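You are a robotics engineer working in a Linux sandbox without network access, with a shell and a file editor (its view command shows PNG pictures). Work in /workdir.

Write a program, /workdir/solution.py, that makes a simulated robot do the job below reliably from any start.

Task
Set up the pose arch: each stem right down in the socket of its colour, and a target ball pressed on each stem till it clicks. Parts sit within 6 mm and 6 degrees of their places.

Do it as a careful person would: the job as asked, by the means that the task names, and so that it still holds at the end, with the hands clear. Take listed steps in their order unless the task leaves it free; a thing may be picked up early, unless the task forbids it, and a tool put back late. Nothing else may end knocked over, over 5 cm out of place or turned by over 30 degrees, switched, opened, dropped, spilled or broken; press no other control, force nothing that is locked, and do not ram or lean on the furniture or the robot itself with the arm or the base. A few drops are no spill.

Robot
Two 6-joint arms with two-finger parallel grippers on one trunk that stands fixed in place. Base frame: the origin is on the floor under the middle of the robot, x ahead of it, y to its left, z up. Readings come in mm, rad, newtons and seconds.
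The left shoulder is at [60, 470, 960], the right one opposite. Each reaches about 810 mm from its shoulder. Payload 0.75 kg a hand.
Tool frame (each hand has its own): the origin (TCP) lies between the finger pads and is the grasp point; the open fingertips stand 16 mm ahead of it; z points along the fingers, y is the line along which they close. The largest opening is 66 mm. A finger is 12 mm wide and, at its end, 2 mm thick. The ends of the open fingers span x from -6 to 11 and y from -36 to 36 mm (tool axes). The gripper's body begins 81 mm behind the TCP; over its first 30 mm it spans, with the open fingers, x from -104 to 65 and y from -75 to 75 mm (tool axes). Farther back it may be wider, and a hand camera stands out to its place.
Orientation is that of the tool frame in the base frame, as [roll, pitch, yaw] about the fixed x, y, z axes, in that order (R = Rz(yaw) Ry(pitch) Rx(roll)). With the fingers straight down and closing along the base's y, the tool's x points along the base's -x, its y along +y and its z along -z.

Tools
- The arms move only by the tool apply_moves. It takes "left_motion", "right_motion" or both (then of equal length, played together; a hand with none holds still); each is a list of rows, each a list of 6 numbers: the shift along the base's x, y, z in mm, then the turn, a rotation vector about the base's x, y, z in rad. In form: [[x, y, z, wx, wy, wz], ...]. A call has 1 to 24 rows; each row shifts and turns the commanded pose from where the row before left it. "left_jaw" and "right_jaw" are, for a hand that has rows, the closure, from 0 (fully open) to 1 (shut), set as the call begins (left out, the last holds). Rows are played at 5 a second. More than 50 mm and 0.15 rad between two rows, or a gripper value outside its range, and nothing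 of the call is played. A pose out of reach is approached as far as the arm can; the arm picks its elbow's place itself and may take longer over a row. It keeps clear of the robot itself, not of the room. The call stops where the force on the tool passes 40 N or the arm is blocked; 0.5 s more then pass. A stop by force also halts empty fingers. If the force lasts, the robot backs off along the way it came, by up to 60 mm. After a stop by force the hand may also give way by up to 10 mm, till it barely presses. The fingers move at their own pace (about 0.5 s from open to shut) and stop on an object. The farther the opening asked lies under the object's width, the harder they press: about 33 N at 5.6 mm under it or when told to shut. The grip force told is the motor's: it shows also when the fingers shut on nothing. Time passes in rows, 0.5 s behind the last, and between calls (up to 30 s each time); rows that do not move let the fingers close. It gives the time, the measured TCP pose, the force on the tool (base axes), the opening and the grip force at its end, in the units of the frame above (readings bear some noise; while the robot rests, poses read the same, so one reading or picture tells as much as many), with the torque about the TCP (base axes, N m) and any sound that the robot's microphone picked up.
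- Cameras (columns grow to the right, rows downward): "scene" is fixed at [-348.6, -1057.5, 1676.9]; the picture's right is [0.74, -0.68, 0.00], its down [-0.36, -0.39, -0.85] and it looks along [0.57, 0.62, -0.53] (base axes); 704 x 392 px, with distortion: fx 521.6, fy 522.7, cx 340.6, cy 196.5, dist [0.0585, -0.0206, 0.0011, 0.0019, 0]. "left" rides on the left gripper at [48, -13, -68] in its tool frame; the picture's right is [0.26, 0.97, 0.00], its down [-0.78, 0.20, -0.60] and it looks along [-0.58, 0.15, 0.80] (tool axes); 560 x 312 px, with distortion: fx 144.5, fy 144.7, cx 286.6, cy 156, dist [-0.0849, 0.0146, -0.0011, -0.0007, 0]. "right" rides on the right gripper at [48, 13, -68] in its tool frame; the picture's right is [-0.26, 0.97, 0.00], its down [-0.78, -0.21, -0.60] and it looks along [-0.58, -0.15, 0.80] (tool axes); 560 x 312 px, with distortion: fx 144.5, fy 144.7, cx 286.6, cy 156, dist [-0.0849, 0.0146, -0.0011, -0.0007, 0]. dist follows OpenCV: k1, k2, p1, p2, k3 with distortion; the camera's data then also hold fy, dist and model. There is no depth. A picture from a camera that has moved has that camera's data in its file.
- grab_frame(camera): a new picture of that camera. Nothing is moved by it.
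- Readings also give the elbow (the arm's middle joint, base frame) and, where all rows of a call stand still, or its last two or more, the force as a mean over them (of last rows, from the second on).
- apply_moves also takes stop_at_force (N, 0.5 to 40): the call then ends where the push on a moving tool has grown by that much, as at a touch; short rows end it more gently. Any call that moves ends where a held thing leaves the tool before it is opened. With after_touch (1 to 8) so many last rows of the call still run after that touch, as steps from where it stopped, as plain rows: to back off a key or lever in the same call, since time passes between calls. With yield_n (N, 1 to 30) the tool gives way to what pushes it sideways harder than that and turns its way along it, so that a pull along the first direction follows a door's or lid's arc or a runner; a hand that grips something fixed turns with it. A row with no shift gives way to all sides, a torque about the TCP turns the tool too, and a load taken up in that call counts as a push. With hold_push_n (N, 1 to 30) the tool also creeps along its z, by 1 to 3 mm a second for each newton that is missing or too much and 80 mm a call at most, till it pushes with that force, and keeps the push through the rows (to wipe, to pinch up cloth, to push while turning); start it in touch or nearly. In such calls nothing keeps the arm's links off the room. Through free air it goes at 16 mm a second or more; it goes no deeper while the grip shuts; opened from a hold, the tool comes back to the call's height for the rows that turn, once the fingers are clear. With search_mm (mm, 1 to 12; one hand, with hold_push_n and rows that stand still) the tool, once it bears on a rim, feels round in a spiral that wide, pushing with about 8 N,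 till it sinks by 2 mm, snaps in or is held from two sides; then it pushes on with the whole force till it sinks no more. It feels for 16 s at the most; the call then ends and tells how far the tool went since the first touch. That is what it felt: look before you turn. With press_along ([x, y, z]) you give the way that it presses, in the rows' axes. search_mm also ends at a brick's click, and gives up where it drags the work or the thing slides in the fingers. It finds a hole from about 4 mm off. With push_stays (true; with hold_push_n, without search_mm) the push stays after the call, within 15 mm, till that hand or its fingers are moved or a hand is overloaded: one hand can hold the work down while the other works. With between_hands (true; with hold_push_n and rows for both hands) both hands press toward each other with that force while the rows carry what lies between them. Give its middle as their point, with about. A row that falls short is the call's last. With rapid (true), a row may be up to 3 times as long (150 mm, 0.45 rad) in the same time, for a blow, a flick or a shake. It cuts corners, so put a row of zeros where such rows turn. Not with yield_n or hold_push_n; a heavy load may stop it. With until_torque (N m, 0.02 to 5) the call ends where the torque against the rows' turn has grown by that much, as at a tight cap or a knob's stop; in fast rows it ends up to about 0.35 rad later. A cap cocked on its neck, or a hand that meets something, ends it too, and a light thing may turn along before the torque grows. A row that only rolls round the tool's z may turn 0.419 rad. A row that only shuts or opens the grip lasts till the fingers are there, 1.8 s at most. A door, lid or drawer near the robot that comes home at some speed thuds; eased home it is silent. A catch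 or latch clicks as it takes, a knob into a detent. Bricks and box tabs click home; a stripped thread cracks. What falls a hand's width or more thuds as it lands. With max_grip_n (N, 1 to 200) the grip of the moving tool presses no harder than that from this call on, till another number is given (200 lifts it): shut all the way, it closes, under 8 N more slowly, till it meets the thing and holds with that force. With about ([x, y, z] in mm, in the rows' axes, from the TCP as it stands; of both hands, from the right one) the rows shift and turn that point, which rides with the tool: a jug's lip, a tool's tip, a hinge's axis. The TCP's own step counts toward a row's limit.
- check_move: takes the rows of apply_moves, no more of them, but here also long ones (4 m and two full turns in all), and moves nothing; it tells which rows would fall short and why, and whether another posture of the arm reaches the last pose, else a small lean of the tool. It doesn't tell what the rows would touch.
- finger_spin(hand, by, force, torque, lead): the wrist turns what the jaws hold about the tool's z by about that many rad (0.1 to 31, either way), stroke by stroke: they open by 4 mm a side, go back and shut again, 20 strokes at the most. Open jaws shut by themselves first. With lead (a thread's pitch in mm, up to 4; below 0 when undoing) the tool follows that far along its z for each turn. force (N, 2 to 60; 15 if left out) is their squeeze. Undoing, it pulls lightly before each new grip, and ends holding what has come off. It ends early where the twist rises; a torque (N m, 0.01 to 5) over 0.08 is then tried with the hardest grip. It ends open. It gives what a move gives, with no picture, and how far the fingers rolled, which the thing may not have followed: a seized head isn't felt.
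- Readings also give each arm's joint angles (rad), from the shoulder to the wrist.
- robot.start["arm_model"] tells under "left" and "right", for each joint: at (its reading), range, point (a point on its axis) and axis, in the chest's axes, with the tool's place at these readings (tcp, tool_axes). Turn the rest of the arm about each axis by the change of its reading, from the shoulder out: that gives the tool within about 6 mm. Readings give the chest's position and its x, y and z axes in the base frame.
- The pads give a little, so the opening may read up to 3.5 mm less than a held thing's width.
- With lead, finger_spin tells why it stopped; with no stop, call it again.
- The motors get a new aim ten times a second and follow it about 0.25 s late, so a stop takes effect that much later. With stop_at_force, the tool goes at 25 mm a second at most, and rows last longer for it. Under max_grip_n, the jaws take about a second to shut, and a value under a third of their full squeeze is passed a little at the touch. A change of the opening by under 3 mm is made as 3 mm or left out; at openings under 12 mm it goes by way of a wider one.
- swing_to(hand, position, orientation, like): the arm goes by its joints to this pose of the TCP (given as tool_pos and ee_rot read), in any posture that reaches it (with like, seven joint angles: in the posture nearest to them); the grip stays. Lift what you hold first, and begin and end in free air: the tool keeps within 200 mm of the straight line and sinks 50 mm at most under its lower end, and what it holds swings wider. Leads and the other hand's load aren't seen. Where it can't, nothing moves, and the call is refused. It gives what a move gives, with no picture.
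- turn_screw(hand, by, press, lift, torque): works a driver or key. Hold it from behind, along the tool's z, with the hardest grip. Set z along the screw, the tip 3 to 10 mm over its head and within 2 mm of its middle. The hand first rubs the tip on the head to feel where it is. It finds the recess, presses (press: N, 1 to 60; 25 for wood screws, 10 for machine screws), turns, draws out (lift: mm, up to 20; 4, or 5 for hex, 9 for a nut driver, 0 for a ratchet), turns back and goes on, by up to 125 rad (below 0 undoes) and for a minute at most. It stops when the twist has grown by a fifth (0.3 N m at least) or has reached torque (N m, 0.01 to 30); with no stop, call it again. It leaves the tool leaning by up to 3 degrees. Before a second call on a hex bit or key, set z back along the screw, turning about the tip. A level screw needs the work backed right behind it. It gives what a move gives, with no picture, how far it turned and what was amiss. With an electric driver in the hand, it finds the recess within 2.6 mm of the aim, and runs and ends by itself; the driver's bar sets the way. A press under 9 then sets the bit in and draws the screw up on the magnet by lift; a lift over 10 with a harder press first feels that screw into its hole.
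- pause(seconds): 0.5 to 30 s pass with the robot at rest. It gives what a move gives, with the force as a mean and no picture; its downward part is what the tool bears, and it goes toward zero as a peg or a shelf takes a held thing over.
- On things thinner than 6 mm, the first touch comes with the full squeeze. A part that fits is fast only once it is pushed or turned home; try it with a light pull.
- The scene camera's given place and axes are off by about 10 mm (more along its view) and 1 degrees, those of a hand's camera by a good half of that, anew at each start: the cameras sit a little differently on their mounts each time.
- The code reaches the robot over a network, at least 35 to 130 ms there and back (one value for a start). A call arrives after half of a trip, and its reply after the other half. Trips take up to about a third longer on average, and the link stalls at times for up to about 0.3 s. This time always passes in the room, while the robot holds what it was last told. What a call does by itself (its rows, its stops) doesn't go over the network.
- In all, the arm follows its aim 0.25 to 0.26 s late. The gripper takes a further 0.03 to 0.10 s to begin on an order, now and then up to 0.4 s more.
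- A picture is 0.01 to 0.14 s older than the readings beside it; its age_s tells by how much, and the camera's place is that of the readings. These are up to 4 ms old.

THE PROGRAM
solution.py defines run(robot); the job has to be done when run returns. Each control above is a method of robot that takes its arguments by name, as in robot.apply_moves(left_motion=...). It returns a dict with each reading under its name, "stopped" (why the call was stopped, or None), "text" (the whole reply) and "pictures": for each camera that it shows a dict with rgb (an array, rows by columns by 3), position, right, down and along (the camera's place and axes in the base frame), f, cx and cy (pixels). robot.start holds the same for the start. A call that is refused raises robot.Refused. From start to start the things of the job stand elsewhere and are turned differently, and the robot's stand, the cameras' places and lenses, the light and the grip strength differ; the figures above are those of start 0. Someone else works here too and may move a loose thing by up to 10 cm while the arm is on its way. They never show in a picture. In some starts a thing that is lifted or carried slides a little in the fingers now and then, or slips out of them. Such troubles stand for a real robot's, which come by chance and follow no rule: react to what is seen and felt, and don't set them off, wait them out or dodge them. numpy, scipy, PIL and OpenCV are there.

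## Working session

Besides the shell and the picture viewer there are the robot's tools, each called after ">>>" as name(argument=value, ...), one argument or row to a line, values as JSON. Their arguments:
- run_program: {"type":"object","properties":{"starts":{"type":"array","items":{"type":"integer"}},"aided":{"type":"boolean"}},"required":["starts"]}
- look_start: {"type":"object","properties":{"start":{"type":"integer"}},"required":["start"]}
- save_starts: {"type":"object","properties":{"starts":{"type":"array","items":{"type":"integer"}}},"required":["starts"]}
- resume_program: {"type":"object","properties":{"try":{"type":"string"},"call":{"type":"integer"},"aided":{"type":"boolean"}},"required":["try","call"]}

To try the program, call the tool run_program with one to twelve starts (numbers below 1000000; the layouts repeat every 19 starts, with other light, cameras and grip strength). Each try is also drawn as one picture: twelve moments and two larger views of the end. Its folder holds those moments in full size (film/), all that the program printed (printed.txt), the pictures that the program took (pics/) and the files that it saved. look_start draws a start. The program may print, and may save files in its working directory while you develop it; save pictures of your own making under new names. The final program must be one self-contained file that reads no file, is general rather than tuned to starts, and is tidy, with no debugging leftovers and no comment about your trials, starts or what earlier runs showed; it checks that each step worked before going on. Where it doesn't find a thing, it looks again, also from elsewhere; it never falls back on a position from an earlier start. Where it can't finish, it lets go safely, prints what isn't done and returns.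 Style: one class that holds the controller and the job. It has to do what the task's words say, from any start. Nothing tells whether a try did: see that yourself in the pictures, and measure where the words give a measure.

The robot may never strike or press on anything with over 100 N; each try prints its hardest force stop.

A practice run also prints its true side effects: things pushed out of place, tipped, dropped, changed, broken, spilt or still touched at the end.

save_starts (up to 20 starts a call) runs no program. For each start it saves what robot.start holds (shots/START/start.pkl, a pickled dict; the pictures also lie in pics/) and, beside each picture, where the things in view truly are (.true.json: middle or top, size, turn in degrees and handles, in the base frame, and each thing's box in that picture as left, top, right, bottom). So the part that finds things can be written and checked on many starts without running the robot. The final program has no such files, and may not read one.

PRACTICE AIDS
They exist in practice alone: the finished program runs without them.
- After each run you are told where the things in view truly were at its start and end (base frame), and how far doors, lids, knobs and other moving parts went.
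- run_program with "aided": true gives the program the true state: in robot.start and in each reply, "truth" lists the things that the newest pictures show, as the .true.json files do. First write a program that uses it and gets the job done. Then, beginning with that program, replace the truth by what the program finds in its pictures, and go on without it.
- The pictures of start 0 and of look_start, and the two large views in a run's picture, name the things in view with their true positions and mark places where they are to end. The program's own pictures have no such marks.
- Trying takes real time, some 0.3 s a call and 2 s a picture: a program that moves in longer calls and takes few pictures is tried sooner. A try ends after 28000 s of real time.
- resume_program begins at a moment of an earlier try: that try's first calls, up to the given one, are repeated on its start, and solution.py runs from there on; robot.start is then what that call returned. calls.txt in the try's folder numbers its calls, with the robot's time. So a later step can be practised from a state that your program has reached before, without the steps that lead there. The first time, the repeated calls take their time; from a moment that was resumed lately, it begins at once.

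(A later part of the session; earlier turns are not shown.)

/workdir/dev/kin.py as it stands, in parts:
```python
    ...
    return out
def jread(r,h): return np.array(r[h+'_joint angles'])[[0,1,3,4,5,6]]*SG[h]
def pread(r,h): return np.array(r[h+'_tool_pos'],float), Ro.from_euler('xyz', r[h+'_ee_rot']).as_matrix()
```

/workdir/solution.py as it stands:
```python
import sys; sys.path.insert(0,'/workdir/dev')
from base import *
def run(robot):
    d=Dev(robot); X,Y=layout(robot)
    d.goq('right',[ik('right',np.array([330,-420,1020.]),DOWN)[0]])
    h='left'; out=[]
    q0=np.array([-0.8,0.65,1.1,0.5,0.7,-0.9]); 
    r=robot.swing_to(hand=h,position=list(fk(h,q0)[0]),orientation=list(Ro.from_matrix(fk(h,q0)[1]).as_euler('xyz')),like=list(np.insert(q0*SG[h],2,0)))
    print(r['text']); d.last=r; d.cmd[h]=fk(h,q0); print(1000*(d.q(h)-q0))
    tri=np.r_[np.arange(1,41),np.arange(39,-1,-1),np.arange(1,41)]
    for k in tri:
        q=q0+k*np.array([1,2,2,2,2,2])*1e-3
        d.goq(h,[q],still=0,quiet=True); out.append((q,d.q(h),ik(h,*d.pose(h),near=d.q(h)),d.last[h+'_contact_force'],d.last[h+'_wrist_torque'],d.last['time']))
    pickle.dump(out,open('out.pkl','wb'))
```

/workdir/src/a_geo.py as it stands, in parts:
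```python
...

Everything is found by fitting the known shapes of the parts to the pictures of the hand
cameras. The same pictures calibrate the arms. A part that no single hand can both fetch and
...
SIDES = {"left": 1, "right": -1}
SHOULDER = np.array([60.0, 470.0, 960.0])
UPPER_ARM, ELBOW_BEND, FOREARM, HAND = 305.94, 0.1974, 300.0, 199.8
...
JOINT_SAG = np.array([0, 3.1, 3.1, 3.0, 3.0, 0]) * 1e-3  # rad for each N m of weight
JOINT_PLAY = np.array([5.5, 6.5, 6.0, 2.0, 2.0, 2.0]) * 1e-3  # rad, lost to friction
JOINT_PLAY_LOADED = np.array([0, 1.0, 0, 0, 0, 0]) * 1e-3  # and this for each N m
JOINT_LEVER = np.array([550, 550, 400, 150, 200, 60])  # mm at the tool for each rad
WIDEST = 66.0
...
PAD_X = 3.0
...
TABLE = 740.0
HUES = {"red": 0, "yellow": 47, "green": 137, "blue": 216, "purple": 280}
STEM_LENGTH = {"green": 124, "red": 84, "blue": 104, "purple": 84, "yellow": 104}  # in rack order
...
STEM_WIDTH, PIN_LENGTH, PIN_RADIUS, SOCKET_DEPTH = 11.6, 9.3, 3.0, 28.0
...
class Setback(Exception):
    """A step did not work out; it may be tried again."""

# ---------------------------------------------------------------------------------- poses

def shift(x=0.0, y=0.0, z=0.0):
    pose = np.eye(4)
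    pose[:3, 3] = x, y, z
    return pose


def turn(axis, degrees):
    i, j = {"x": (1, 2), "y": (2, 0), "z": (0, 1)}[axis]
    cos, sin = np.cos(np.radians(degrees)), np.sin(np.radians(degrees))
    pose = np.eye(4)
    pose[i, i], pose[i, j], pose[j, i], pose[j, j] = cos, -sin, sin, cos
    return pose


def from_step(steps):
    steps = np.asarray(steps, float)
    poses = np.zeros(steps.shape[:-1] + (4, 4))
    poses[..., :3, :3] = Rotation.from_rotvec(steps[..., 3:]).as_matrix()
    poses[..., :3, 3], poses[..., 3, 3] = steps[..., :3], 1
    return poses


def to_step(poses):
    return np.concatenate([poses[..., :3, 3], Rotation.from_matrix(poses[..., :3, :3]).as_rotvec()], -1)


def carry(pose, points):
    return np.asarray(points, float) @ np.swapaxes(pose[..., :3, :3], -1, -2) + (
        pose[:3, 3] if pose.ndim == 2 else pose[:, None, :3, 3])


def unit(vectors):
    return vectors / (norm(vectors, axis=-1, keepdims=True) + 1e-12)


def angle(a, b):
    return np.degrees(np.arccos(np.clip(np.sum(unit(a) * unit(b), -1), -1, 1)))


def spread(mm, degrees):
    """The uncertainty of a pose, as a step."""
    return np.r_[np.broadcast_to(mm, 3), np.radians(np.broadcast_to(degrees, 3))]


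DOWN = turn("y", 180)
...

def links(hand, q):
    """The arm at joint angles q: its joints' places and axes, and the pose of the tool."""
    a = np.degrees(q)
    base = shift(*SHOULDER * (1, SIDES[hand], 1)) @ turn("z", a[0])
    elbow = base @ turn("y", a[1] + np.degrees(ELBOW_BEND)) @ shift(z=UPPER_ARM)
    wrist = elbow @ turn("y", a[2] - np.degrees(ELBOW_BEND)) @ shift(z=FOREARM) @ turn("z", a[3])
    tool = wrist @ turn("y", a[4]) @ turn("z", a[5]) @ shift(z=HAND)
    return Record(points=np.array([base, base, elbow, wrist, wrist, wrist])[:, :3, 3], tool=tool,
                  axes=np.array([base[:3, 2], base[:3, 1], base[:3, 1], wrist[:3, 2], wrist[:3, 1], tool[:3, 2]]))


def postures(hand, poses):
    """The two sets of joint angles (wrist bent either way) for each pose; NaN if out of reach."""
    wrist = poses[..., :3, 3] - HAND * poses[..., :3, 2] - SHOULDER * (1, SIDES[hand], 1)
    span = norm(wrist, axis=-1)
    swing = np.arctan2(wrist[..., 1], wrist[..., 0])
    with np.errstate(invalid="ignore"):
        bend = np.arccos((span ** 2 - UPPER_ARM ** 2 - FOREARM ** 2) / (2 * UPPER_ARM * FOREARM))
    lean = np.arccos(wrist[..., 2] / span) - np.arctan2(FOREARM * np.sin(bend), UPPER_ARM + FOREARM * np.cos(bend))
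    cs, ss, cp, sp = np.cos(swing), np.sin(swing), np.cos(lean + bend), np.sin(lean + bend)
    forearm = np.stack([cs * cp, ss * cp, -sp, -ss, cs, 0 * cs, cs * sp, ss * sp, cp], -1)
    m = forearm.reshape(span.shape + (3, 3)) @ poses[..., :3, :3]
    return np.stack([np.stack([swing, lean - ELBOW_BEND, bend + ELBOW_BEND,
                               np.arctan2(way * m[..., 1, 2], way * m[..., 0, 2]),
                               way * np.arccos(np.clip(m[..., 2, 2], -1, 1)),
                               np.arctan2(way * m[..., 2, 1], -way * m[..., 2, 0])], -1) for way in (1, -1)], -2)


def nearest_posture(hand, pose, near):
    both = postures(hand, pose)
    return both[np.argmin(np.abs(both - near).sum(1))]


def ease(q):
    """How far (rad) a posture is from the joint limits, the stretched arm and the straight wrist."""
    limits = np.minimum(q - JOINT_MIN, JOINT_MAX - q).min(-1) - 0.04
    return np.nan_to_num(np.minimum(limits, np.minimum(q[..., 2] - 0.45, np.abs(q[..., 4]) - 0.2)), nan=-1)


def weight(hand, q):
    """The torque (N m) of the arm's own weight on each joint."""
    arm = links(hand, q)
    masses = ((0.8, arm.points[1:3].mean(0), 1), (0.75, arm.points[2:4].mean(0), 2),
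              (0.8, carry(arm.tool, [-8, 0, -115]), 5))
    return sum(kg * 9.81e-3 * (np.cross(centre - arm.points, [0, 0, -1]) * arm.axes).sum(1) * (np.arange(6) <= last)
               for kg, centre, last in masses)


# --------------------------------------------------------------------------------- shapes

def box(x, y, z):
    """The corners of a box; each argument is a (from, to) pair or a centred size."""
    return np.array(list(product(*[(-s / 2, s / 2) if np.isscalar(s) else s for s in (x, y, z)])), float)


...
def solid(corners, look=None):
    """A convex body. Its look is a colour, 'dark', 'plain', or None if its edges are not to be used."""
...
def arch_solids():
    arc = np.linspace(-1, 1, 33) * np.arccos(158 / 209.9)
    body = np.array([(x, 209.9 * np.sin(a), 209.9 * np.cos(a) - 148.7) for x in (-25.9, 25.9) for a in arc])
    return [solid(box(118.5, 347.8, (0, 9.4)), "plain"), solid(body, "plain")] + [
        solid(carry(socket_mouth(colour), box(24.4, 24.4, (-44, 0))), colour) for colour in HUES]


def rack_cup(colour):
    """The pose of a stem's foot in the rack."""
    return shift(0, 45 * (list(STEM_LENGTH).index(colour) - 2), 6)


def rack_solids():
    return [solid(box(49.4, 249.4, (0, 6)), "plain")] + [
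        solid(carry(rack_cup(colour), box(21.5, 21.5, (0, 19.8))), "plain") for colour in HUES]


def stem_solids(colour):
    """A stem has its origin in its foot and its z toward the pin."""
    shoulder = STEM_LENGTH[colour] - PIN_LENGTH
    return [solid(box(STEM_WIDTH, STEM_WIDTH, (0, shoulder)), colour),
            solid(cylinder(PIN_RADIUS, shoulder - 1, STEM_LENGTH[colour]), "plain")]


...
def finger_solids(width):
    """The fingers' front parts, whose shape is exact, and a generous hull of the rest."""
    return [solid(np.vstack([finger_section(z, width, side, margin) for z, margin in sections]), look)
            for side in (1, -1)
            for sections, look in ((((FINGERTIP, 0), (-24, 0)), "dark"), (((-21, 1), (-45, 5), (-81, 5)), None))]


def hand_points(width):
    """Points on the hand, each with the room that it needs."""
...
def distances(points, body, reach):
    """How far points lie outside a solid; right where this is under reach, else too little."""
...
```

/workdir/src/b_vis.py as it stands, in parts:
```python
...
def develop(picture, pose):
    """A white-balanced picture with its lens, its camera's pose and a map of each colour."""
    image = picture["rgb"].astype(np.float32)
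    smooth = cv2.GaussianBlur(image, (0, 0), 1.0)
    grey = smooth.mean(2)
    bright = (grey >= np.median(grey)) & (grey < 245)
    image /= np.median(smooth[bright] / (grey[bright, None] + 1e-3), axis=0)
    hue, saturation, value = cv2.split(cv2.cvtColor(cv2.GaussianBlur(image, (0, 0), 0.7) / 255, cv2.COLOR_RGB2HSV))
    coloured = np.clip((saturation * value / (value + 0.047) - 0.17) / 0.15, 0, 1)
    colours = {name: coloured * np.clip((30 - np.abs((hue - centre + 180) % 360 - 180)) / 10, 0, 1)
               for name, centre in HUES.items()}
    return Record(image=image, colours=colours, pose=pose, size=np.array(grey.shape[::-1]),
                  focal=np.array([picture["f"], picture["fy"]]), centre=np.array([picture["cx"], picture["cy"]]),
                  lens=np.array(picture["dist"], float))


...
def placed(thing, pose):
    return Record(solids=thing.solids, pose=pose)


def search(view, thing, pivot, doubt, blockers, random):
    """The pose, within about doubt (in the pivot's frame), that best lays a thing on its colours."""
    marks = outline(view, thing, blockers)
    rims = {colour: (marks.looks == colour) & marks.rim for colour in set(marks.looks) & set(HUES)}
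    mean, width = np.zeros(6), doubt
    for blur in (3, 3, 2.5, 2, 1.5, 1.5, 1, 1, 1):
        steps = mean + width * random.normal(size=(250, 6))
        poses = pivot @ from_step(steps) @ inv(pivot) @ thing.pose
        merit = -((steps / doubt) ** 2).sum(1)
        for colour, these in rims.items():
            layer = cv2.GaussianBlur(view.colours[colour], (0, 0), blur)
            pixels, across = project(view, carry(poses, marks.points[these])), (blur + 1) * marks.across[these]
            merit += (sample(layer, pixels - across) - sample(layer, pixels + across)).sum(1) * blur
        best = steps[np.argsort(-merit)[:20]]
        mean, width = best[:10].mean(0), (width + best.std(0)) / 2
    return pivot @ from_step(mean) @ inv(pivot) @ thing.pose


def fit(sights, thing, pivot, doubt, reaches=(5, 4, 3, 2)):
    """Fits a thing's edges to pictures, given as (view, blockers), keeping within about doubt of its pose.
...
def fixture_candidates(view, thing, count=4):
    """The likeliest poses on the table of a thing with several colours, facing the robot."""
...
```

```bash
cd /workdir/src; python - <<'E'
s=open('a_geo.py').read()
a=s.index('def turn(axis'); b=s.index('def from_step')
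s=s[:a]+'''def turn(axis, degrees):
    i, j = {"x": (1, 2), "y": (2, 0), "z": (0, 1)}[axis]
    cos, sin = np.cos(np.radians(degrees)), np.sin(np.radians(degrees))
    poses = np.tile(np.eye(4), np.shape(degrees) + (1, 1))
    poses[..., i, i], poses[..., i, j], poses[..., j, i], poses[..., j, j] = cos, -sin, sin, cos
    return poses


'''+s[b:]
a=s.index('def links('); b=s.index('def postures')
s=s[:a]+'''def links(hand, q):
    """The arm at joint angles q: its joints' places and axes, and the pose of the tool."""
    a, bend = np.degrees(np.moveaxis(q, -1, 0)), np.degrees(ELBOW_BEND)
    base = shift(*SHOULDER * (1, SIDES[hand], 1)) @ turn("z", a[0])
    elbow = base @ turn("y", a[1] + bend) @ shift(z=UPPER_ARM)
    wrist = elbow @ turn("y", a[2] - bend) @ shift(z=FOREARM) @ turn("z", a[3])
    tool = wrist @ turn("y", a[4]) @ turn("z", a[5]) @ shift(z=HAND)
    joints = ((base, 2), (base, 1), (elbow, 1), (wrist, 2), (wrist, 1), (tool, 2))
    return Record(tool=tool, points=np.stack([frame[..., :3, 3] for frame, _ in joints], -2),
                  axes=np.stack([frame[..., :3, axis] for frame, axis in joints], -2))


'''+s[b:]
a=s.index('def weight('); b=s.index('# ------',a)
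s=s[:a]+'''def weight(hand, q):
    """The torque (N m) of the arm's own weight on each joint, for each of several postures."""
    arm = links(hand, q)
    masses = ((0.8, arm.points[:, 1:3].mean(1, keepdims=True), 1), (0.75, arm.points[:, 2:4].mean(1, keepdims=True), 2),
              (0.8, carry(arm.tool, [[-8, 0, -115]]), 5))
    return sum(kg * 9.81e-3 * (np.cross(centre - arm.points, [0, 0, -1]) * arm.axes).sum(2) * (np.arange(6) <= last)
               for kg, centre, last in masses)


'''+s[b:]
s=s.replace("pose[:3, 3] if pose.ndim == 2 else pose[:, None, :3, 3])","pose[:3, 3] if pose.ndim == 2 else pose[..., None, :3, 3])")
open('a_geo.py','w').write(s)
s=open('b_vis.py').read()
s=s.replace('''               for name, centre in HUES.items()}
''','''               for name, centre in HUES.items()}
    colours["dark"] = np.clip(2.5 - 4 * grey / np.percentile(grey, 80), 0, 1)
''')
s=s.replace("for colour in set(marks.looks) & set(HUES)}\n    mean","for colour in set(marks.looks) & set(view.colours)}\n    mean")
open('b_vis.py','w').write(s)
E
cat > c_arm.py <<'E'

# -------------------------------------------------------------------------------- the job

class PoseArchJob:
    """Drives both arms and sets up the arch."""

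    BACK, RAISE = 45.0, 36.0  # how far a hand stands back from a part, and how far it lifts it

    def __init__(self, robot):
        self.robot, self.reading = robot, robot.start
        self.random = np.random.default_rng(0)
        self.arms = {}
        for hand in SIDES:
            picture, camera = robot.start["pictures"][hand], np.eye(4)
            camera[:3, :3] = Rotation.from_matrix(np.c_[picture["right"], picture["down"], picture["along"]]).as_matrix()
            camera[:3, 3] = picture["position"]
            self.arms[hand] = Record(aim=self.read_pose(hand), offsets=np.zeros(6), bias=np.zeros((2, 6)),
                                     mount=inv(self.read_pose(hand)) @ camera, mount_step=np.zeros(6),
                                     load=None, grip=None)
        self.table = TABLE
        self.arch = Record(solids=arch_solids(), pose=None)
        self.rack = Record(solids=rack_solids(), pose=None)
        self.platform = Record(solids=[solid(box((-400, 190), 1600, (0, 835)))], pose=np.eye(4))
        self.leaflet = [solid(np.vstack([box((100, 400), 500, (0,)), box((230, 400), 500, (270,))]))]
        self.stems = {colour: new_stem(colour) for colour in STEM_LENGTH}
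        self.balls = []
        self.sightings = []

    # --- the state of the arms

    def read_pose(self, hand):
        pose = shift(*self.reading[hand + "_tool_pos"])
        pose[:3, :3] = Rotation.from_euler("xyz", self.reading[hand + "_ee_rot"]).as_matrix()
        return pose

    def joints(self, hand):
        signs = (-1, 1, 1, -1, 1, -1) if hand == "left" else 1
        return nearest_posture(hand, self.read_pose(hand), np.delete(self.reading[hand + "_joint angles"], 2) * signs)

    def links(self, hand, q):
        return links(hand, q + self.arms[hand].offsets)

    def postures(self, hand, poses):
        return postures(hand, poses) - self.arms[hand].offsets

    def tool(self, hand):
        """Where the tool truly is."""
        return self.links(hand, self.joints(hand)).tool

    def width(self, hand):
        return self.reading[hand + "_width"]

    def obstacles(self, skip=()):
        things = [self.platform, self.arch, self.rack, *self.stems.values(), *self.balls]
        if self.arch.pose is not None:
            things.append(Record(solids=self.leaflet, pose=self.arch.pose))
        held = [arm.load for arm in self.arms.values()]
        return [t for t in things if t.pose is not None and not any(t is other for other in [*skip, *held])]

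    def room(self, hand, q, width, load=None, skip=()):
        """The clearance of the arm, and of a load given as points in the tool's frame, in each posture."""
        arm = self.links(hand, q)
        points, needs = hand_points(width)
        if load is not None:
            points, needs = np.vstack([points, load]), np.r_[needs, np.zeros(len(load))]
        behind = carry(arm.tool, [0, 0, -130] * np.ones((1, 3)))[:, 0]
        limbs = np.r_[np.linspace(arm.points[:, 2], arm.points[:, 3], 8), np.linspace(arm.points[:, 3], behind, 3)]
        points = np.concatenate([carry(arm.tool, points), limbs.swapaxes(0, 1)], 1)
        free = points[..., 2].ravel() - self.table
        for thing in self.obstacles(skip):
            local = carry(inv(thing.pose), points.reshape(-1, 3))
            for body in thing.solids:
                free = np.minimum(free, distances(local, body, 80))
        return (free.reshape(len(q), -1) - np.r_[needs, np.full(len(limbs), 50)]).min(1)

    # --- moving

    def play(self, hand, aims, **options):
        """Sends commanded poses, one a row."""
        arm = self.arms[hand]
        for first in range(0, len(aims), 24):
            poses = np.concatenate([[arm.aim], aims[first:first + 24]])
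            rows = np.c_[np.diff(poses[:, :3, 3], axis=0), to_step(poses[1:] @ inv(poses[:-1]))[:, 3:]]
            self.reading = self.robot.apply_moves(**{hand + "_motion": rows.tolist()}, **options)
            arm.aim = poses[-1]
            if self.reading["stopped"]:
                arm.aim = self.read_pose(hand)
                raise Setback("the %s arm stopped: %s" % (hand, self.reading["stopped"]))

    def lead(self, hand, q, ways):
        """How far the command has to be ahead of joints that go these ways (1, -1, or 0 to stay)."""
        load, (back, forth) = weight(hand, q), self.arms[hand].bias
        return (ways * (JOINT_PLAY + JOINT_PLAY_LOADED * np.abs(load) + (forth - back) / 2)
                - JOINT_SAG * load + (forth + back) / 2)

    def follow(self, hand, path, learn=True):
        """Takes the joints through these postures, one a row, making up for their sag and friction."""
        start, path = self.joints(hand), np.array([*path, path[-1]])
        ways, way, last = [], np.zeros(6), start
        for q in path:
            moves = np.abs(q - last) * JOINT_LEVER > 0.2
            way, last = np.where(moves, np.sign(q - last), way), np.where(moves, q, last)
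            ways.append(way)
        self.play(hand, self.in_rows(hand, links(hand, path + self.lead(hand, path, np.array(ways))).tool))
        q = self.joints(hand)
        if learn and np.abs(q - path[-1]).max() < 0.04:
            for row, direction in enumerate((-1, 1)):
                moved = (way == direction) & ((q - start) * direction > 0.002)
                self.arms[hand].bias[row] += moved * (path[-1] - q) * (0.5, 0.5, 0.3, 0.2, 0.2, 0.2)

    def in_rows(self, hand, aims):
        """The same aims, with more in between wherever one row would be too long."""
        rows = [self.arms[hand].aim]
        for aim in aims:
            last = rows[-1]
            step = to_step(inv(last) @ aim)
            count = int(max(norm(step[:3]) / 49, norm(step[3:]) / 0.148)) + 1
            rows += [last @ from_step(step * k / count) for k in range(1, count)] + [aim]
        return np.array(rows[1:])

    def between(self, hand, start, end, mm=35.0):
        """Postures from start to end by the joints, slow at both ends."""
        tools = self.links(hand, np.linspace(start, end, 9)).tool
        steps = to_step(inv(tools[:-1]) @ tools[1:])
        count = 8 * max(norm(steps[:, :3], axis=1).max() / mm, norm(steps[:, 3:], axis=1).max() / 0.12)
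        pace = np.ones(int(max(count, np.abs(end - start).max() / 0.16)) + 2)
        pace[[0, -1]] = 0.4
        return start + np.outer(np.cumsum(pace) / pace.sum(), end - start)

    def route(self, hand, goal):
        """The postures of a way to the goal that keeps clear of everything known."""
        arm, start = self.arms[hand], self.joints(hand)
        load = None if arm.load is None else carry(arm.grip, arm.load.hull)
        shoulder = np.array([0, 1, 0, 0, 0, 0])
        detours = [[start - up * shoulder] * (up > 0) + [goal - down * shoulder] * (down > 0)
                   for up, down in sorted(product((0, 0.15, 0.3, 0.55), repeat=2), key=sum)]
        detours += [[start - 0.3 * shoulder, self.home(hand), goal - 0.3 * shoulder]]
        best = (0, None)
        for detour in detours:
            stops = [start, *detour, goal]
            path = np.vstack([start] + [self.between(hand, a, b, 15) for a, b in zip(stops, stops[1:])])
            room = self.room(hand, path, self.width(hand), load)
            gone = np.r_[0, np.cumsum(np.abs(np.diff(path, axis=0)) @ JOINT_LEVER)]
            wanted = np.minimum(22, np.minimum(room[0] + 0.1 * gone, room[-1] + 0.1 * (gone[-1] - gone)) - 2)
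            margin = 12 + (room - wanted).min()
            if margin >= 12:
                return stops[1:]
            if margin > best[0] and room.min() >= min(room[0], room[-1], 6) - 1:
                best = margin, stops[1:]
        if best[1] is None:
            raise Setback("the %s arm has no clear way" % hand)
        return best[1]

    def swing(self, hand, q):
        """Goes by the joints, which alone can take the wrist through its straight position."""
        pose = links(hand, q).tool
        signs = (-1, 1, 1, -1, 1, -1) if hand == "left" else 1
        self.reading = self.robot.swing_to(hand=hand, position=pose[:3, 3].tolist(), like=np.insert(q * signs, 2, 0).tolist(),
                                           orientation=Rotation.from_matrix(pose[:3, :3]).as_euler("xyz").tolist())
        self.arms[hand].aim = pose
        if self.reading["stopped"]:
            self.arms[hand].aim = self.read_pose(hand)
            raise Setback("the %s arm stopped: %s" % (hand, self.reading["stopped"]))

    def travel(self, hand, goal):
        """Moves to a posture through free air, after getting the other arm out of the way."""
        other = "left" if hand == "right" else "right"
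        if np.abs(self.joints(other) - self.home(other)).max() > 0.15:
            self.go(other, self.home(other))
        self.go(hand, goal)

    def go(self, hand, goal):
        stops = [self.joints(hand), *self.route(hand, goal)]
        path = np.vstack([self.between(hand, a, b) for a, b in zip(stops, stops[1:])])
        straight = np.abs(path[:, 4]) < 0.18
        for stretch in np.split(np.arange(len(path)), np.flatnonzero(np.diff(straight)) + 1):
            if straight[stretch[0]]:
                for row in [*stretch[3::4], min(stretch[-1] + 1, len(path) - 1)]:
                    self.swing(hand, path[row])
            else:
                self.follow(hand, path[stretch])
        if np.abs(self.joints(hand) - goal).max() > 0.15:
            self.swing(hand, goal)

    def home(self, hand):
        return postures(hand, shift(340, 520 * SIDES[hand], 1040) @ DOWN)[0]

    def line(self, hand, pose, mm=12.0):
        """The postures on a straight line from here to a true pose of the tool."""
        here, q, path = self.tool(hand), self.joints(hand), []
        step = to_step(inv(here) @ pose)
        count = int(max(norm(step[:3]) / mm, norm(step[3:]) / 0.08)) + 1
        for k in range(1, count + 1):
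            both = self.postures(hand, here @ from_step(step * k / count))
            nearer = both[np.argmin(np.abs(both - q).sum(1))]
            if ease(nearer) < -0.12 or np.abs(nearer - q).max() > 0.6:
                raise Setback("the %s arm can't follow the line" % hand)
            q = nearer
            path.append(q)
        return path

    def move(self, hand, pose, within=None, mm=12.0):
        """Moves the tool in a straight line; with within (mm), corrects it till it is that close."""
        self.follow(hand, self.line(hand, pose, mm))
        for attempt in range(8 if within else 0):
            error = to_step(inv(self.tool(hand)) @ pose)
            if norm(error[:3]) + 30 * norm(error[3:]) < within * (1 + 0.15 * attempt):
                break
            self.follow(hand, self.line(hand, pose))

    def jaws(self, hand, width, **options):
        """Opens or shuts the fingers with the arm at rest."""
        q = self.joints(hand)[None]
        rest = links(hand, q + self.lead(hand, q, 0)).tool
        self.play(hand, self.in_rows(hand, np.repeat(rest, 4, 0)), **{hand + "_jaw": 1 - width / WIDEST}, **options)

    # --- looking

    def look(self, hand):
        picture = self.robot.grab_frame(camera=hand)["pictures"][hand]
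        view = develop(picture, self.tool(hand) @ self.mount(hand))
        view.hand, view.joints, view.width, view.picture = hand, self.joints(hand), self.width(hand), picture
        return view

    def mount(self, hand):
        return from_step(self.arms[hand].mount_step) @ self.arms[hand].mount

    def blockers(self, view, skip=()):
        """All that may hide something from this camera."""
        arm, tool = self.arms[view.hand], view.pose @ inv(self.mount(view.hand))
        things = [Record(solids=finger_solids(view.width), pose=tool)]
        if arm.load is not None and not any(arm.load is thing for thing in skip):
            things.append(placed(arm.load, tool @ arm.grip))
        return things + [thing for thing in self.obstacles(skip) if thing.solids is not self.leaflet]

    def viewpoint(self, hand, point, distance, toward=(0, 0, -1), spin=None):
        """A clear posture whose camera has the point above the fingertips, looking about this way."""
        arm = self.arms[hand]
        ahead = self.mount(hand)[:3, 3] + distance * unit(np.array([-0.12, 0, 1]))
        turns = np.array([turn("z", heading) @ turn("y", -tilt) @ turn("z", roll - heading) @ DOWN
                          for heading in range(0, 360, 20) for tilt in (0, 15, 30, 45, 60, 75) for roll in range(0, 360, 30)])
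        tools = shift(*point) @ turns @ shift(*-ahead)
        q = self.postures(hand, tools)
        merit = (np.minimum(ease(q), 0.2) - np.radians(angle(tools[:, :3, 2], np.array(toward, float)))[:, None]
                 - 0.15 * np.abs(q - self.joints(hand)).sum(2))
        if spin is not None:
            merit -= np.radians(angle(tools[:, :3, 0], np.array(spin, float)))[:, None]
        q = q[ease(q) > 0][np.argsort(-merit[ease(q) > 0])]
        load = None if arm.load is None else carry(arm.grip, arm.load.hull)
        for first in range(0, min(len(q), 300), 20):
            clear = self.room(hand, q[first:first + 20], self.width(hand), load) > 22
            if clear.any():
                return q[first + np.argmax(clear)]
        return None

    # --- calibration

    def calibrate_mount(self, hand, views):
        """Finds how the camera sits on the hand, from the outline of the open fingers."""
        arm = self.arms[hand]
        images = [view.picture["rgb"] / np.percentile(view.picture["rgb"], 80) for view in views]
        view = develop({**views[0].picture, "rgb": 75 * (np.max(images, 0) + np.mean(images, 0))}, arm.mount)
        fingers, tips, fits = Record(solids=finger_solids(views[0].width), pose=np.eye(4)), shift(z=5), []
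        for depth in (0, -12, 12):
            start = search(view, placed(fingers, shift(-0.5 * depth, 0, depth)), tips, spread(6, 0.3), [], self.random)
            fits.append(fit([(view, [])], placed(fingers, shift(*start[:3, 3])), tips, spread(5, 0.25)))
        best = max(fits, key=lambda found: found.share)
        if best.share < 0.7:
            raise Setback("the %s fingers aren't plain to see" % hand)
        arm.mount = inv(best.pose) @ arm.mount

    def dressed(self, fixture):
        """A fixture together with the stems that are taken to stand in it."""
        if fixture is self.arch:
            return fixture
        extra = [solid(carry(rack_cup(colour), body.corners), body.look)
                 for colour, stem in self.stems.items() if stem.state == "racked" for body in stem.solids]
        return Record(solids=fixture.solids + extra, pose=fixture.pose)

    def sight(self, view, fixture, doubt, starts=None):
        """Fits a fixture to a picture and keeps the result for the calibration."""
        model = self.dressed(fixture)
        racked = [stem for stem in self.stems.values() if stem.state == "racked"] * (fixture is self.rack)
        blockers, fits = self.blockers(view, [fixture, *racked]), []
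        for pose in [fixture.pose] if starts is None else starts:
            if doubt[0] > 2:
                pose = search(view, placed(model, pose), view.pose, doubt, blockers, self.random)
            fits.append(fit([(view, blockers)], placed(model, pose), view.pose, doubt))
        best = max(fits, key=lambda found: found.share, default=None)
        if best is None or best.share < 0.5 or best.count < 50:
            return None
        covariance = inv(best.information + np.diag(spread(30, 10) ** -2.0)) + np.diag(spread(0.7, 0.2) ** 2)
        self.sightings.append(Record(hand=view.hand, joints=view.joints, fixture=fixture, seen=inv(view.pose) @ best.pose,
                                     weights=np.linalg.cholesky(inv(covariance)).T))
        if fixture.pose is None:
            fixture.pose = best.pose
        return best

    def adjust(self):
        """Finds the joint offsets, camera mounts and fixture poses that explain all sightings best."""
        fixtures = [fixture for fixture in (self.arch, self.rack) if fixture.pose is not None]
        doubt = np.r_[np.tile(np.r_[np.radians([1, 1, 1, 3, 3, 3]), spread(0.3, 0.4)], 2), 5]

        def unpack(x):
            for k, arm in enumerate(self.arms.values()):
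                arm.offsets, arm.mount_step = x[12 * k:12 * k + 6], x[12 * k + 6:12 * k + 12]
            self.table = TABLE + x[24]
            for fixture, (px, py, yaw) in zip(fixtures, x[25:].reshape(-1, 3)):
                fixture.pose = shift(px, py, self.table) @ turn("z", yaw)

        def errors(x):
            unpack(x)
            parts = [x[:25] / doubt]
            for hand in SIDES:
                these = [s for s in self.sightings if s.hand == hand]
                if these:
                    cameras = self.links(hand, np.array([s.joints for s in these])).tool @ self.mount(hand)
                    steps = to_step(inv(cameras) @ [s.fixture.pose for s in these] @ inv([s.seen for s in these]))
                    parts.append((np.array([s.weights for s in these]) @ steps[..., None]).ravel())
            return np.concatenate(parts)

        start = np.concatenate([*(np.r_[arm.offsets, arm.mount_step] for arm in self.arms.values()), [self.table - TABLE],
                                *([*f.pose[:2, 3], np.degrees(to_step(f.pose)[5])] for f in fixtures)])
        scale = np.r_[doubt, np.ones(3 * len(fixtures))]
        unpack(least_squares(errors, start, loss="soft_l1", f_scale=2, x_scale=scale, max_nfev=20).x)
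        for colour, stem in self.stems.items():
            if stem.state == "racked" and self.rack.pose is not None:
                stem.pose = self.rack.pose @ rack_cup(colour)

    def refresh(self, view):
        """Gives an earlier picture the pose that the calibration now gives its camera."""
        view.pose = self.links(view.hand, view.joints).tool @ self.mount(view.hand)
        return view

    def survey(self):
        """Finds the arch and the rack, and calibrates both arms on them."""
        for hand in SIDES:
            self.go(hand, self.home(hand))
        for hand, side in SIDES.items():
            views = []
            for x, y, z, tilt, yaw in ((330, 330, 1020, 15, 15), (360, 170, 1030, 25, -25), (360, 20, 1020, 15, -55)):
                self.travel(hand, postures(hand, shift(x, side * y, z) @ turn("z", side * yaw) @ turn("y", -tilt) @ DOWN)[0])
                views.append(self.look(hand))
            self.calibrate_mount(hand, views)
            for view, fixture in product(views, (self.arch, self.rack)):
                self.sight(self.refresh(view), fixture, spread(8, 2.5), fixture_candidates(view, self.dressed(fixture)))
            if self.arch.pose is None or self.rack.pose is None:
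                raise Setback("the arch or the rack is not to be seen")
            self.adjust()
            for toward, spin in (((1, -side, -1.2), (0, 0, -1)), ((1, 0.3 * side, -1), (0, 0, -1)), ((0.3, -side, -1.5), (-1, 0, 0))):
                posture = self.viewpoint(hand, carry(self.arch.pose, [0, 50 * side, 60]), 230, toward, spin)
                if posture is not None:
                    self.travel(hand, posture)
                    view = self.look(hand)
                    for fixture in (self.arch, self.rack):
                        self.sight(view, fixture, spread(4, 1.5))
                    self.adjust()
E
cat > d_parts.py <<'E'

# ------------------------------------------------------------------------ parts and grips

def grip_at(slant, depth, height=0.0, skew=0.0):
    """A part's pose in the tool: its lower end points toward the camera's side, slant degrees off the fingers."""
    return shift(PAD_X, 0, depth) @ turn("y", 180 + slant) @ turn("x", skew) @ shift(z=-height)


def new_stem(colour):
    length = STEM_LENGTH[colour]
    grips = [(grip_at(slant, depth, min(length - 22, 66)), 0.3 - 0.003 * abs(slant - 55) - 0.005 * (depth - 6))
             for slant in (35, 45, 57, 65, 75) for depth in (6, 13)]
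    return Record(name=colour + " stem", colour=colour, solids=stem_solids(colour), pose=None, state="racked",
                  hull=np.vstack([box(STEM_WIDTH, STEM_WIDTH, (z,)) for z in np.linspace(0, length, 12)]),
                  spins=turn("z", np.arange(0, 360, 90)), thickness=12.0, opening=32.0,
                  grips=np.array([grip for grip, _ in grips]), quality=np.array([quality for _, quality in grips]),
                  lying=shift(z=STEM_WIDTH / 2) @ turn("y", -90) @ shift(z=-length / 2))

E
cat > z_t1.py <<'E'

import sys,pickle,time; sys.path.insert(0,'/workdir/dev')
from devjob import wrap
def run(robot):
    J=wrap(PoseArchJob,globals())(robot)
    try:
        J.survey(); J.report()
        h='right'
        for k in range(6):
            J.play(h,np.array([J.arms[h].aim]*2)); print('zero',1000*(J.joints(h)-nearest_posture(h,J.arms[h].aim,J.joints(h))))
        for k in range(6):
            J.play(h,np.array([J.arms[h].aim@shift(x=0.01)]*2)); print('tiny',1000*(J.joints(h)-nearest_posture(h,J.arms[h].aim,J.joints(h))))
        for k in range(5):
            g=J.tool(h)@from_step(np.r_[J.random.normal(size=3)*12,0,0,0]); n=J.calls; J.move(h,g,0.6); print('move',J.calls-n,to_step(inv(J.tool(h))@g)*[1,1,1,57,57,57])
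    finally: J.save()
E
cat > ../dev/devjob.py <<'E'
import pickle,time,numpy as np
np.set_printoptions(precision=2,suppress=True,linewidth=200)
class Proxy:
    def __init__(s,r,j): s.r=r; s.j=j; s.start=r.start; s.Refused=r.Refused
    def __getattr__(s,n):
        f=getattr(s.r,n)
        def g(**k):
            s.j.calls+=1; o=f(**k); s.j.truth=o.get('truth') or s.j.truth
            extra=[l for l in o['text'].split('\n') if not l.startswith(('time','left','right','chest','taken'))]
            if extra: print('   #%d text:'%s.j.calls,' | '.join(extra)[:250])
            return o
        return g
def wrap(C,G):
    class D(C):
        def __init__(s,robot):
            s.calls=0; s.truth=robot.start.get('truth'); s.views=[]; s.moves=[]; s.t0=time.time()
            super().__init__(Proxy(robot,s))
        def look(s,hand):
            v=super().look(hand); a=s.arms[hand]
            s.views.append(dict(call=s.calls,picture=v.picture,pose=v.pose,hand=hand,joints=v.joints,width=v.width,truth=s.truth,mount=s.mount(hand),offsets=a.offsets.copy(),grip=a.grip,load=a.load and a.load.name,arch=s.arch.pose,rack=s.rack.pose,table=s.table,
                things=[(t.name,t.state,t.pose) for t in [*s.stems.values(),*s.balls]],by=[f.function for f in __import__('inspect').stack()[1:4]]))
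            return v
        def play(s,hand,aims,**o):
            q0=s.joints(hand)
            try: super().play(hand,aims,**o)
            finally:
                q=s.joints(hand); s.moves.append((s.calls,hand,q0,q,G['nearest_posture'](hand,s.arms[hand].aim,q),np.r_[s.reading[hand+'_contact_force'],s.reading[hand+'_wrist_torque']],s.width(hand),__import__('inspect').stack()[2].function))
        def report(s):
            print('t',s.reading['time'],'real',round(time.time()-s.t0),'calls',s.calls,'table',round(s.table,1),'arch',G['to_step'](s.arch.pose)*[1,1,1,57,57,57],'rack-arch',G['to_step'](np.linalg.inv(s.arch.pose)@s.rack.pose)*[1,1,1,57,57,57])
            for h,a in s.arms.items():
                E=np.array([x.weights@G['to_step'](np.linalg.inv(s.links(h,x.joints).tool@s.mount(h))@x.fixture.pose@np.linalg.inv(x.seen)) for x in s.sightings if x.hand==h])
                print(h,'off',np.degrees(a.offsets),'mount',s.mount(h)[:3,3],a.mount_step*[1,1,1,57,57,57],'n',len(E),'chi',np.sqrt((E**2).mean(1)).round(1)[-12:],'bias',1000*a.bias.ravel().round(4))
        def save(s): pickle.dump((s.views,s.moves),open('log.pkl','wb'))
    return D
E
cat > ../mk.sh <<'E'
#!/bin/bash
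cd /workdir/src; cat a_geo.py b_vis.py $(ls b2_*.py 2>/dev/null) d_parts.py c_arm.py $(ls e_*.py 2>/dev/null) $1 > /workdir/solution.py; python -c "import ast;ast.parse(open('/workdir/solution.py').read())"
E
cd ..; ./mk.sh z_t1.py
```

```text
(no output)
```

>>> run_program(
  starts=[2,9],
  aided=true,
)

```text
start 2: the program ran to its end; ended at 91 s after 73 calls; force stops 0; side effects: none; picture: runs/008_start2/film.png
truly, at the start (base frame, mm): red stem middle [370.0, 225.0, 788.0], turned -90.0 degrees; yellow stem middle [370.0, 360.0, 798.0], turned -90.0 degrees; green stem middle [370.0, 180.0, 808.0], turned -90.0 degrees; blue stem middle [370.0, 270.0, 798.0], turned -90.0 degrees; purple stem middle [370.0, 315.0, 788.0], turned -90.0 degrees; target ball middle [335.0, -82.0, 753.0], turned 10.0 degrees; target ball middle [461.0, -233.0, 753.0], turned 73.0 degrees; target ball middle [302.0, -233.0, 753.0], turned -93.0 degrees; target ball middle [553.0, -303.0, 753.0], turned 116.0 degrees; target ball middle [278.0, -406.0, 753.0], turned 114.0 degrees
truly, at the end (base frame, mm): red stem middle [370.0, 225.0, 788.0], turned -90.0 degrees; yellow stem middle [370.0, 360.0, 798.0], turned -90.0 degrees; green stem middle [370.0, 180.0, 808.0], turned -90.0 degrees; blue stem middle [370.0, 270.0, 798.0], turned -90.0 degrees; purple stem middle [370.0, 315.0, 788.0], turned -90.0 degrees; target ball middle [335.0, -82.0, 753.0], turned 10.0 degrees; target ball middle [461.0, -233.0, 753.0], turned 73.0 degrees; target ball middle [302.0, -233.0, 753.0], turned -93.0 degrees; target ball middle [553.0, -303.0, 753.0], turned 116.0 degrees; target ball middle [278.0, -406.0, 753.0], turned 114.0 degrees;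 leaflet middle [775.0, -5.0, 873.0], turned -94.0 degrees
t 48.7 real 58 calls 31 table 737.8 arch [509.72 -24.36 737.83   0.     0.    -0.32] rack-arch [-139.79  288.33    0.      0.      0.     -0.09]
left off [ 0.56 -0.19  0.31 -2.92 -1.44 -1.41] mount [ 40.06  -9.81 -70.55] [-0.07  0.16  0.09  0.24  0.12 -0.02] n 8 chi [0.6 0.5 1.2 0.6 1.1 0.9 1.2 0.8] bias [-1.6 11.  -1.7  4.6 -1.1 -1.1 -8.9 15.2 12.5  1.9 -0.8 -5. ]
right off [-0.24  0.13  0.25 -0.46  0.62 -3.72] mount [ 43.53   6.09 -58.36] [-0.07 -0.07 -0.1  -0.21 -0.32 -0.06] n 7 chi [0.5 0.7 0.8 2.4 0.5 0.4 0.7] bias [ 2.  10.2 -0.3 -0.2 -4.5  2.9  1.1  3.4  8.  -2.2 -1.4  1.3]
zero [ 4.79  7.19 21.46 -4.41 -4.57 -2.74]
zero [ 4.6   7.71 20.26 -4.57 -3.88 -2.53]
zero [ 4.7   8.06 19.32 -4.77 -3.41 -2.11]
zero [ 4.99  9.23 16.68 -5.29 -2.25 -0.99]
zero [ 5.45  8.6  17.47 -5.98 -4.24 -1.29]
zero [ 5.36  8.81 16.77 -6.1  -3.77 -1.11]
tiny [ 5.26  9.14 16.21 -6.14 -3.53 -1.08]
tiny [ 4.43  9.43 16.43 -3.52 -4.19 -3.4 ]
tiny [ 4.39  8.3  18.3  -3.8  -5.75 -1.86]
tiny [ 4.38  8.23 18.07 -3.89 -5.48 -1.7 ]
tiny [ 4.28  8.57 17.51 -3.93 -5.24 -1.67]
tiny [ 4.18  8.9  16.95 -3.97 -4.99 -1.65]
move 6 [-0.06  0.37 -0.73 -0.06 -0.11  0.  ]
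move 5 [ 0.19  0.17 -0.69 -0.01  0.15 -0.28]
move 7 [-0.01  0.08  0.27 -0.06  0.03 -0.22]
move 5 [ 0.37 -0.66  0.23  0.   -0.   -0.01]
move 7 [ 0.4   0.37 -0.19 -0.13  0.19  0.1 ]

start 9: the program crashed; ended at 65 s after 43 calls; force stops 0; side effects: none; picture: runs/008_start9/film.png
truly, at the start (base frame, mm): red stem middle [470.0, 325.0, 788.0], turned -90.0 degrees; yellow stem middle [470.0, 460.0, 798.0], turned -90.0 degrees; green stem middle [470.0, 280.0, 808.0], turned -90.0 degrees; blue stem middle [470.0, 370.0, 798.0], turned -90.0 degrees; purple stem middle [470.0, 415.0, 788.0], turned -90.0 degrees; target ball middle [414.0, 65.0, 753.0], turned 44.0 degrees; target ball middle [403.0, -203.0, 753.0], turned 75.0 degrees; target ball middle [592.0, -231.0, 753.0], turned 6.0 degrees; target ball middle [452.0, -262.0, 759.0], turned -14.0 degrees; target ball middle [541.0, -358.0, 753.0], turned -91.0 degrees
truly, at the end (base frame, mm): red stem middle [470.0, 325.0, 788.0], turned -90.0 degrees; yellow stem middle [470.0, 460.0, 798.0], turned -90.0 degrees; green stem middle [470.0, 280.0, 808.0], turned -90.0 degrees; blue stem middle [470.0, 370.0, 798.0], turned -90.0 degrees; purple stem middle [470.0, 415.0, 788.0], turned -90.0 degrees; target ball middle [414.0, 65.0, 753.0], turned 44.0 degrees; target ball middle [403.0, -203.0, 753.0], turned 75.0 degrees; target ball middle [592.0, -231.0, 753.0], turned 6.0 degrees; target ball middle [452.0, -262.0, 759.0], turned -14.0 degrees; target ball middle [541.0, -358.0, 753.0], turned -91.0 degrees; leaflet middle [836.0, 75.0, 873.0], turned -86.0 degrees
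t 53.0 real 61 calls 31 table 738.1 arch [618.39  81.25 738.1    0.     0.     0.15] rack-arch [-140.59  288.74    0.      0.      0.      0.1 ]
left off [ 1.23  0.18 -0.01 -2.95 -2.25  0.43] mount [ 43.1   -6.15 -64.3 ] [-0.01  0.02  0.03  0.34  0.28  0.01] n 9 chi [2.2 1.2 0.6 1.  8.1 0.8 2.  1.  0.8] bias [-1.2  8.9 -2.5  3.  -0.3  0.3 -2.4  3.2  1.7 -2.   2.1 -0.8]
right off [-0.84  0.32 -0.31  2.43 -2.13 -0.05] mount [ 48.54  15.9  -62.17] [-0.04  0.07  0.09 -0.31 -0.05 -0.  ] n 7 chi [1.1 4.9 2.5 0.4 0.8 1.4 0.5] bias [ 8.4 16.3  4.3 -2.4 -5.6  6.9  8.6 10.9 12.  -5.7 -1.8  2.9]
zero [  1.31 -27.54  65.32  12.4  -22.7   -8.68]
zero [  1.24 -27.02  63.98  12.17 -22.01  -8.16]
zero [  0.94 -26.18  62.01  11.9  -20.95  -7.62]
zero [  0.49 -26.9   64.35  14.54 -23.04 -10.71]
zero [  0.59 -24.58  59.85  13.84 -21.42  -9.08]
zero [  0.51 -24.05  58.49  13.6  -20.73  -8.56]
tiny [  0.51 -23.99  58.36  13.59 -20.68  -8.52]
tiny [  0.27 -23.6   57.6   13.54 -20.24  -8.46]
tiny [  0.19 -22.93  56.31  13.37 -19.7   -8.08]
tiny [  0.11 -22.27  55.01  13.2  -19.17  -7.71]
tiny [  0.11 -22.2   54.88  13.18 -19.11  -7.67]
tiny [  0.03 -21.54  53.58  13.01 -18.57  -7.29]
Traceback (most recent call last):
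  File "solution.py", line 828, in run
    g=J.tool(h)@from_step(np.r_[J.random.normal(size=3)*12,0,0,0]); n=J.calls; J.move(h,g,0.6); print('move',J.calls-n,to_step(inv(J.tool(h))@g)*[1,1,1,57,57,57])
                                                                               ~~~~~~^^^^^^^^^
  File "solution.py", line 661, in move
    self.follow(hand, self.line(hand, pose, mm))
                      ~~~~~~~~~^^^^^^^^^^^^^^^^
  File "solution.py", line 654, in line
    raise Setback("the %s arm can't follow the line" % hand)
<run_path>.Setback: the right arm can't follow the line
```

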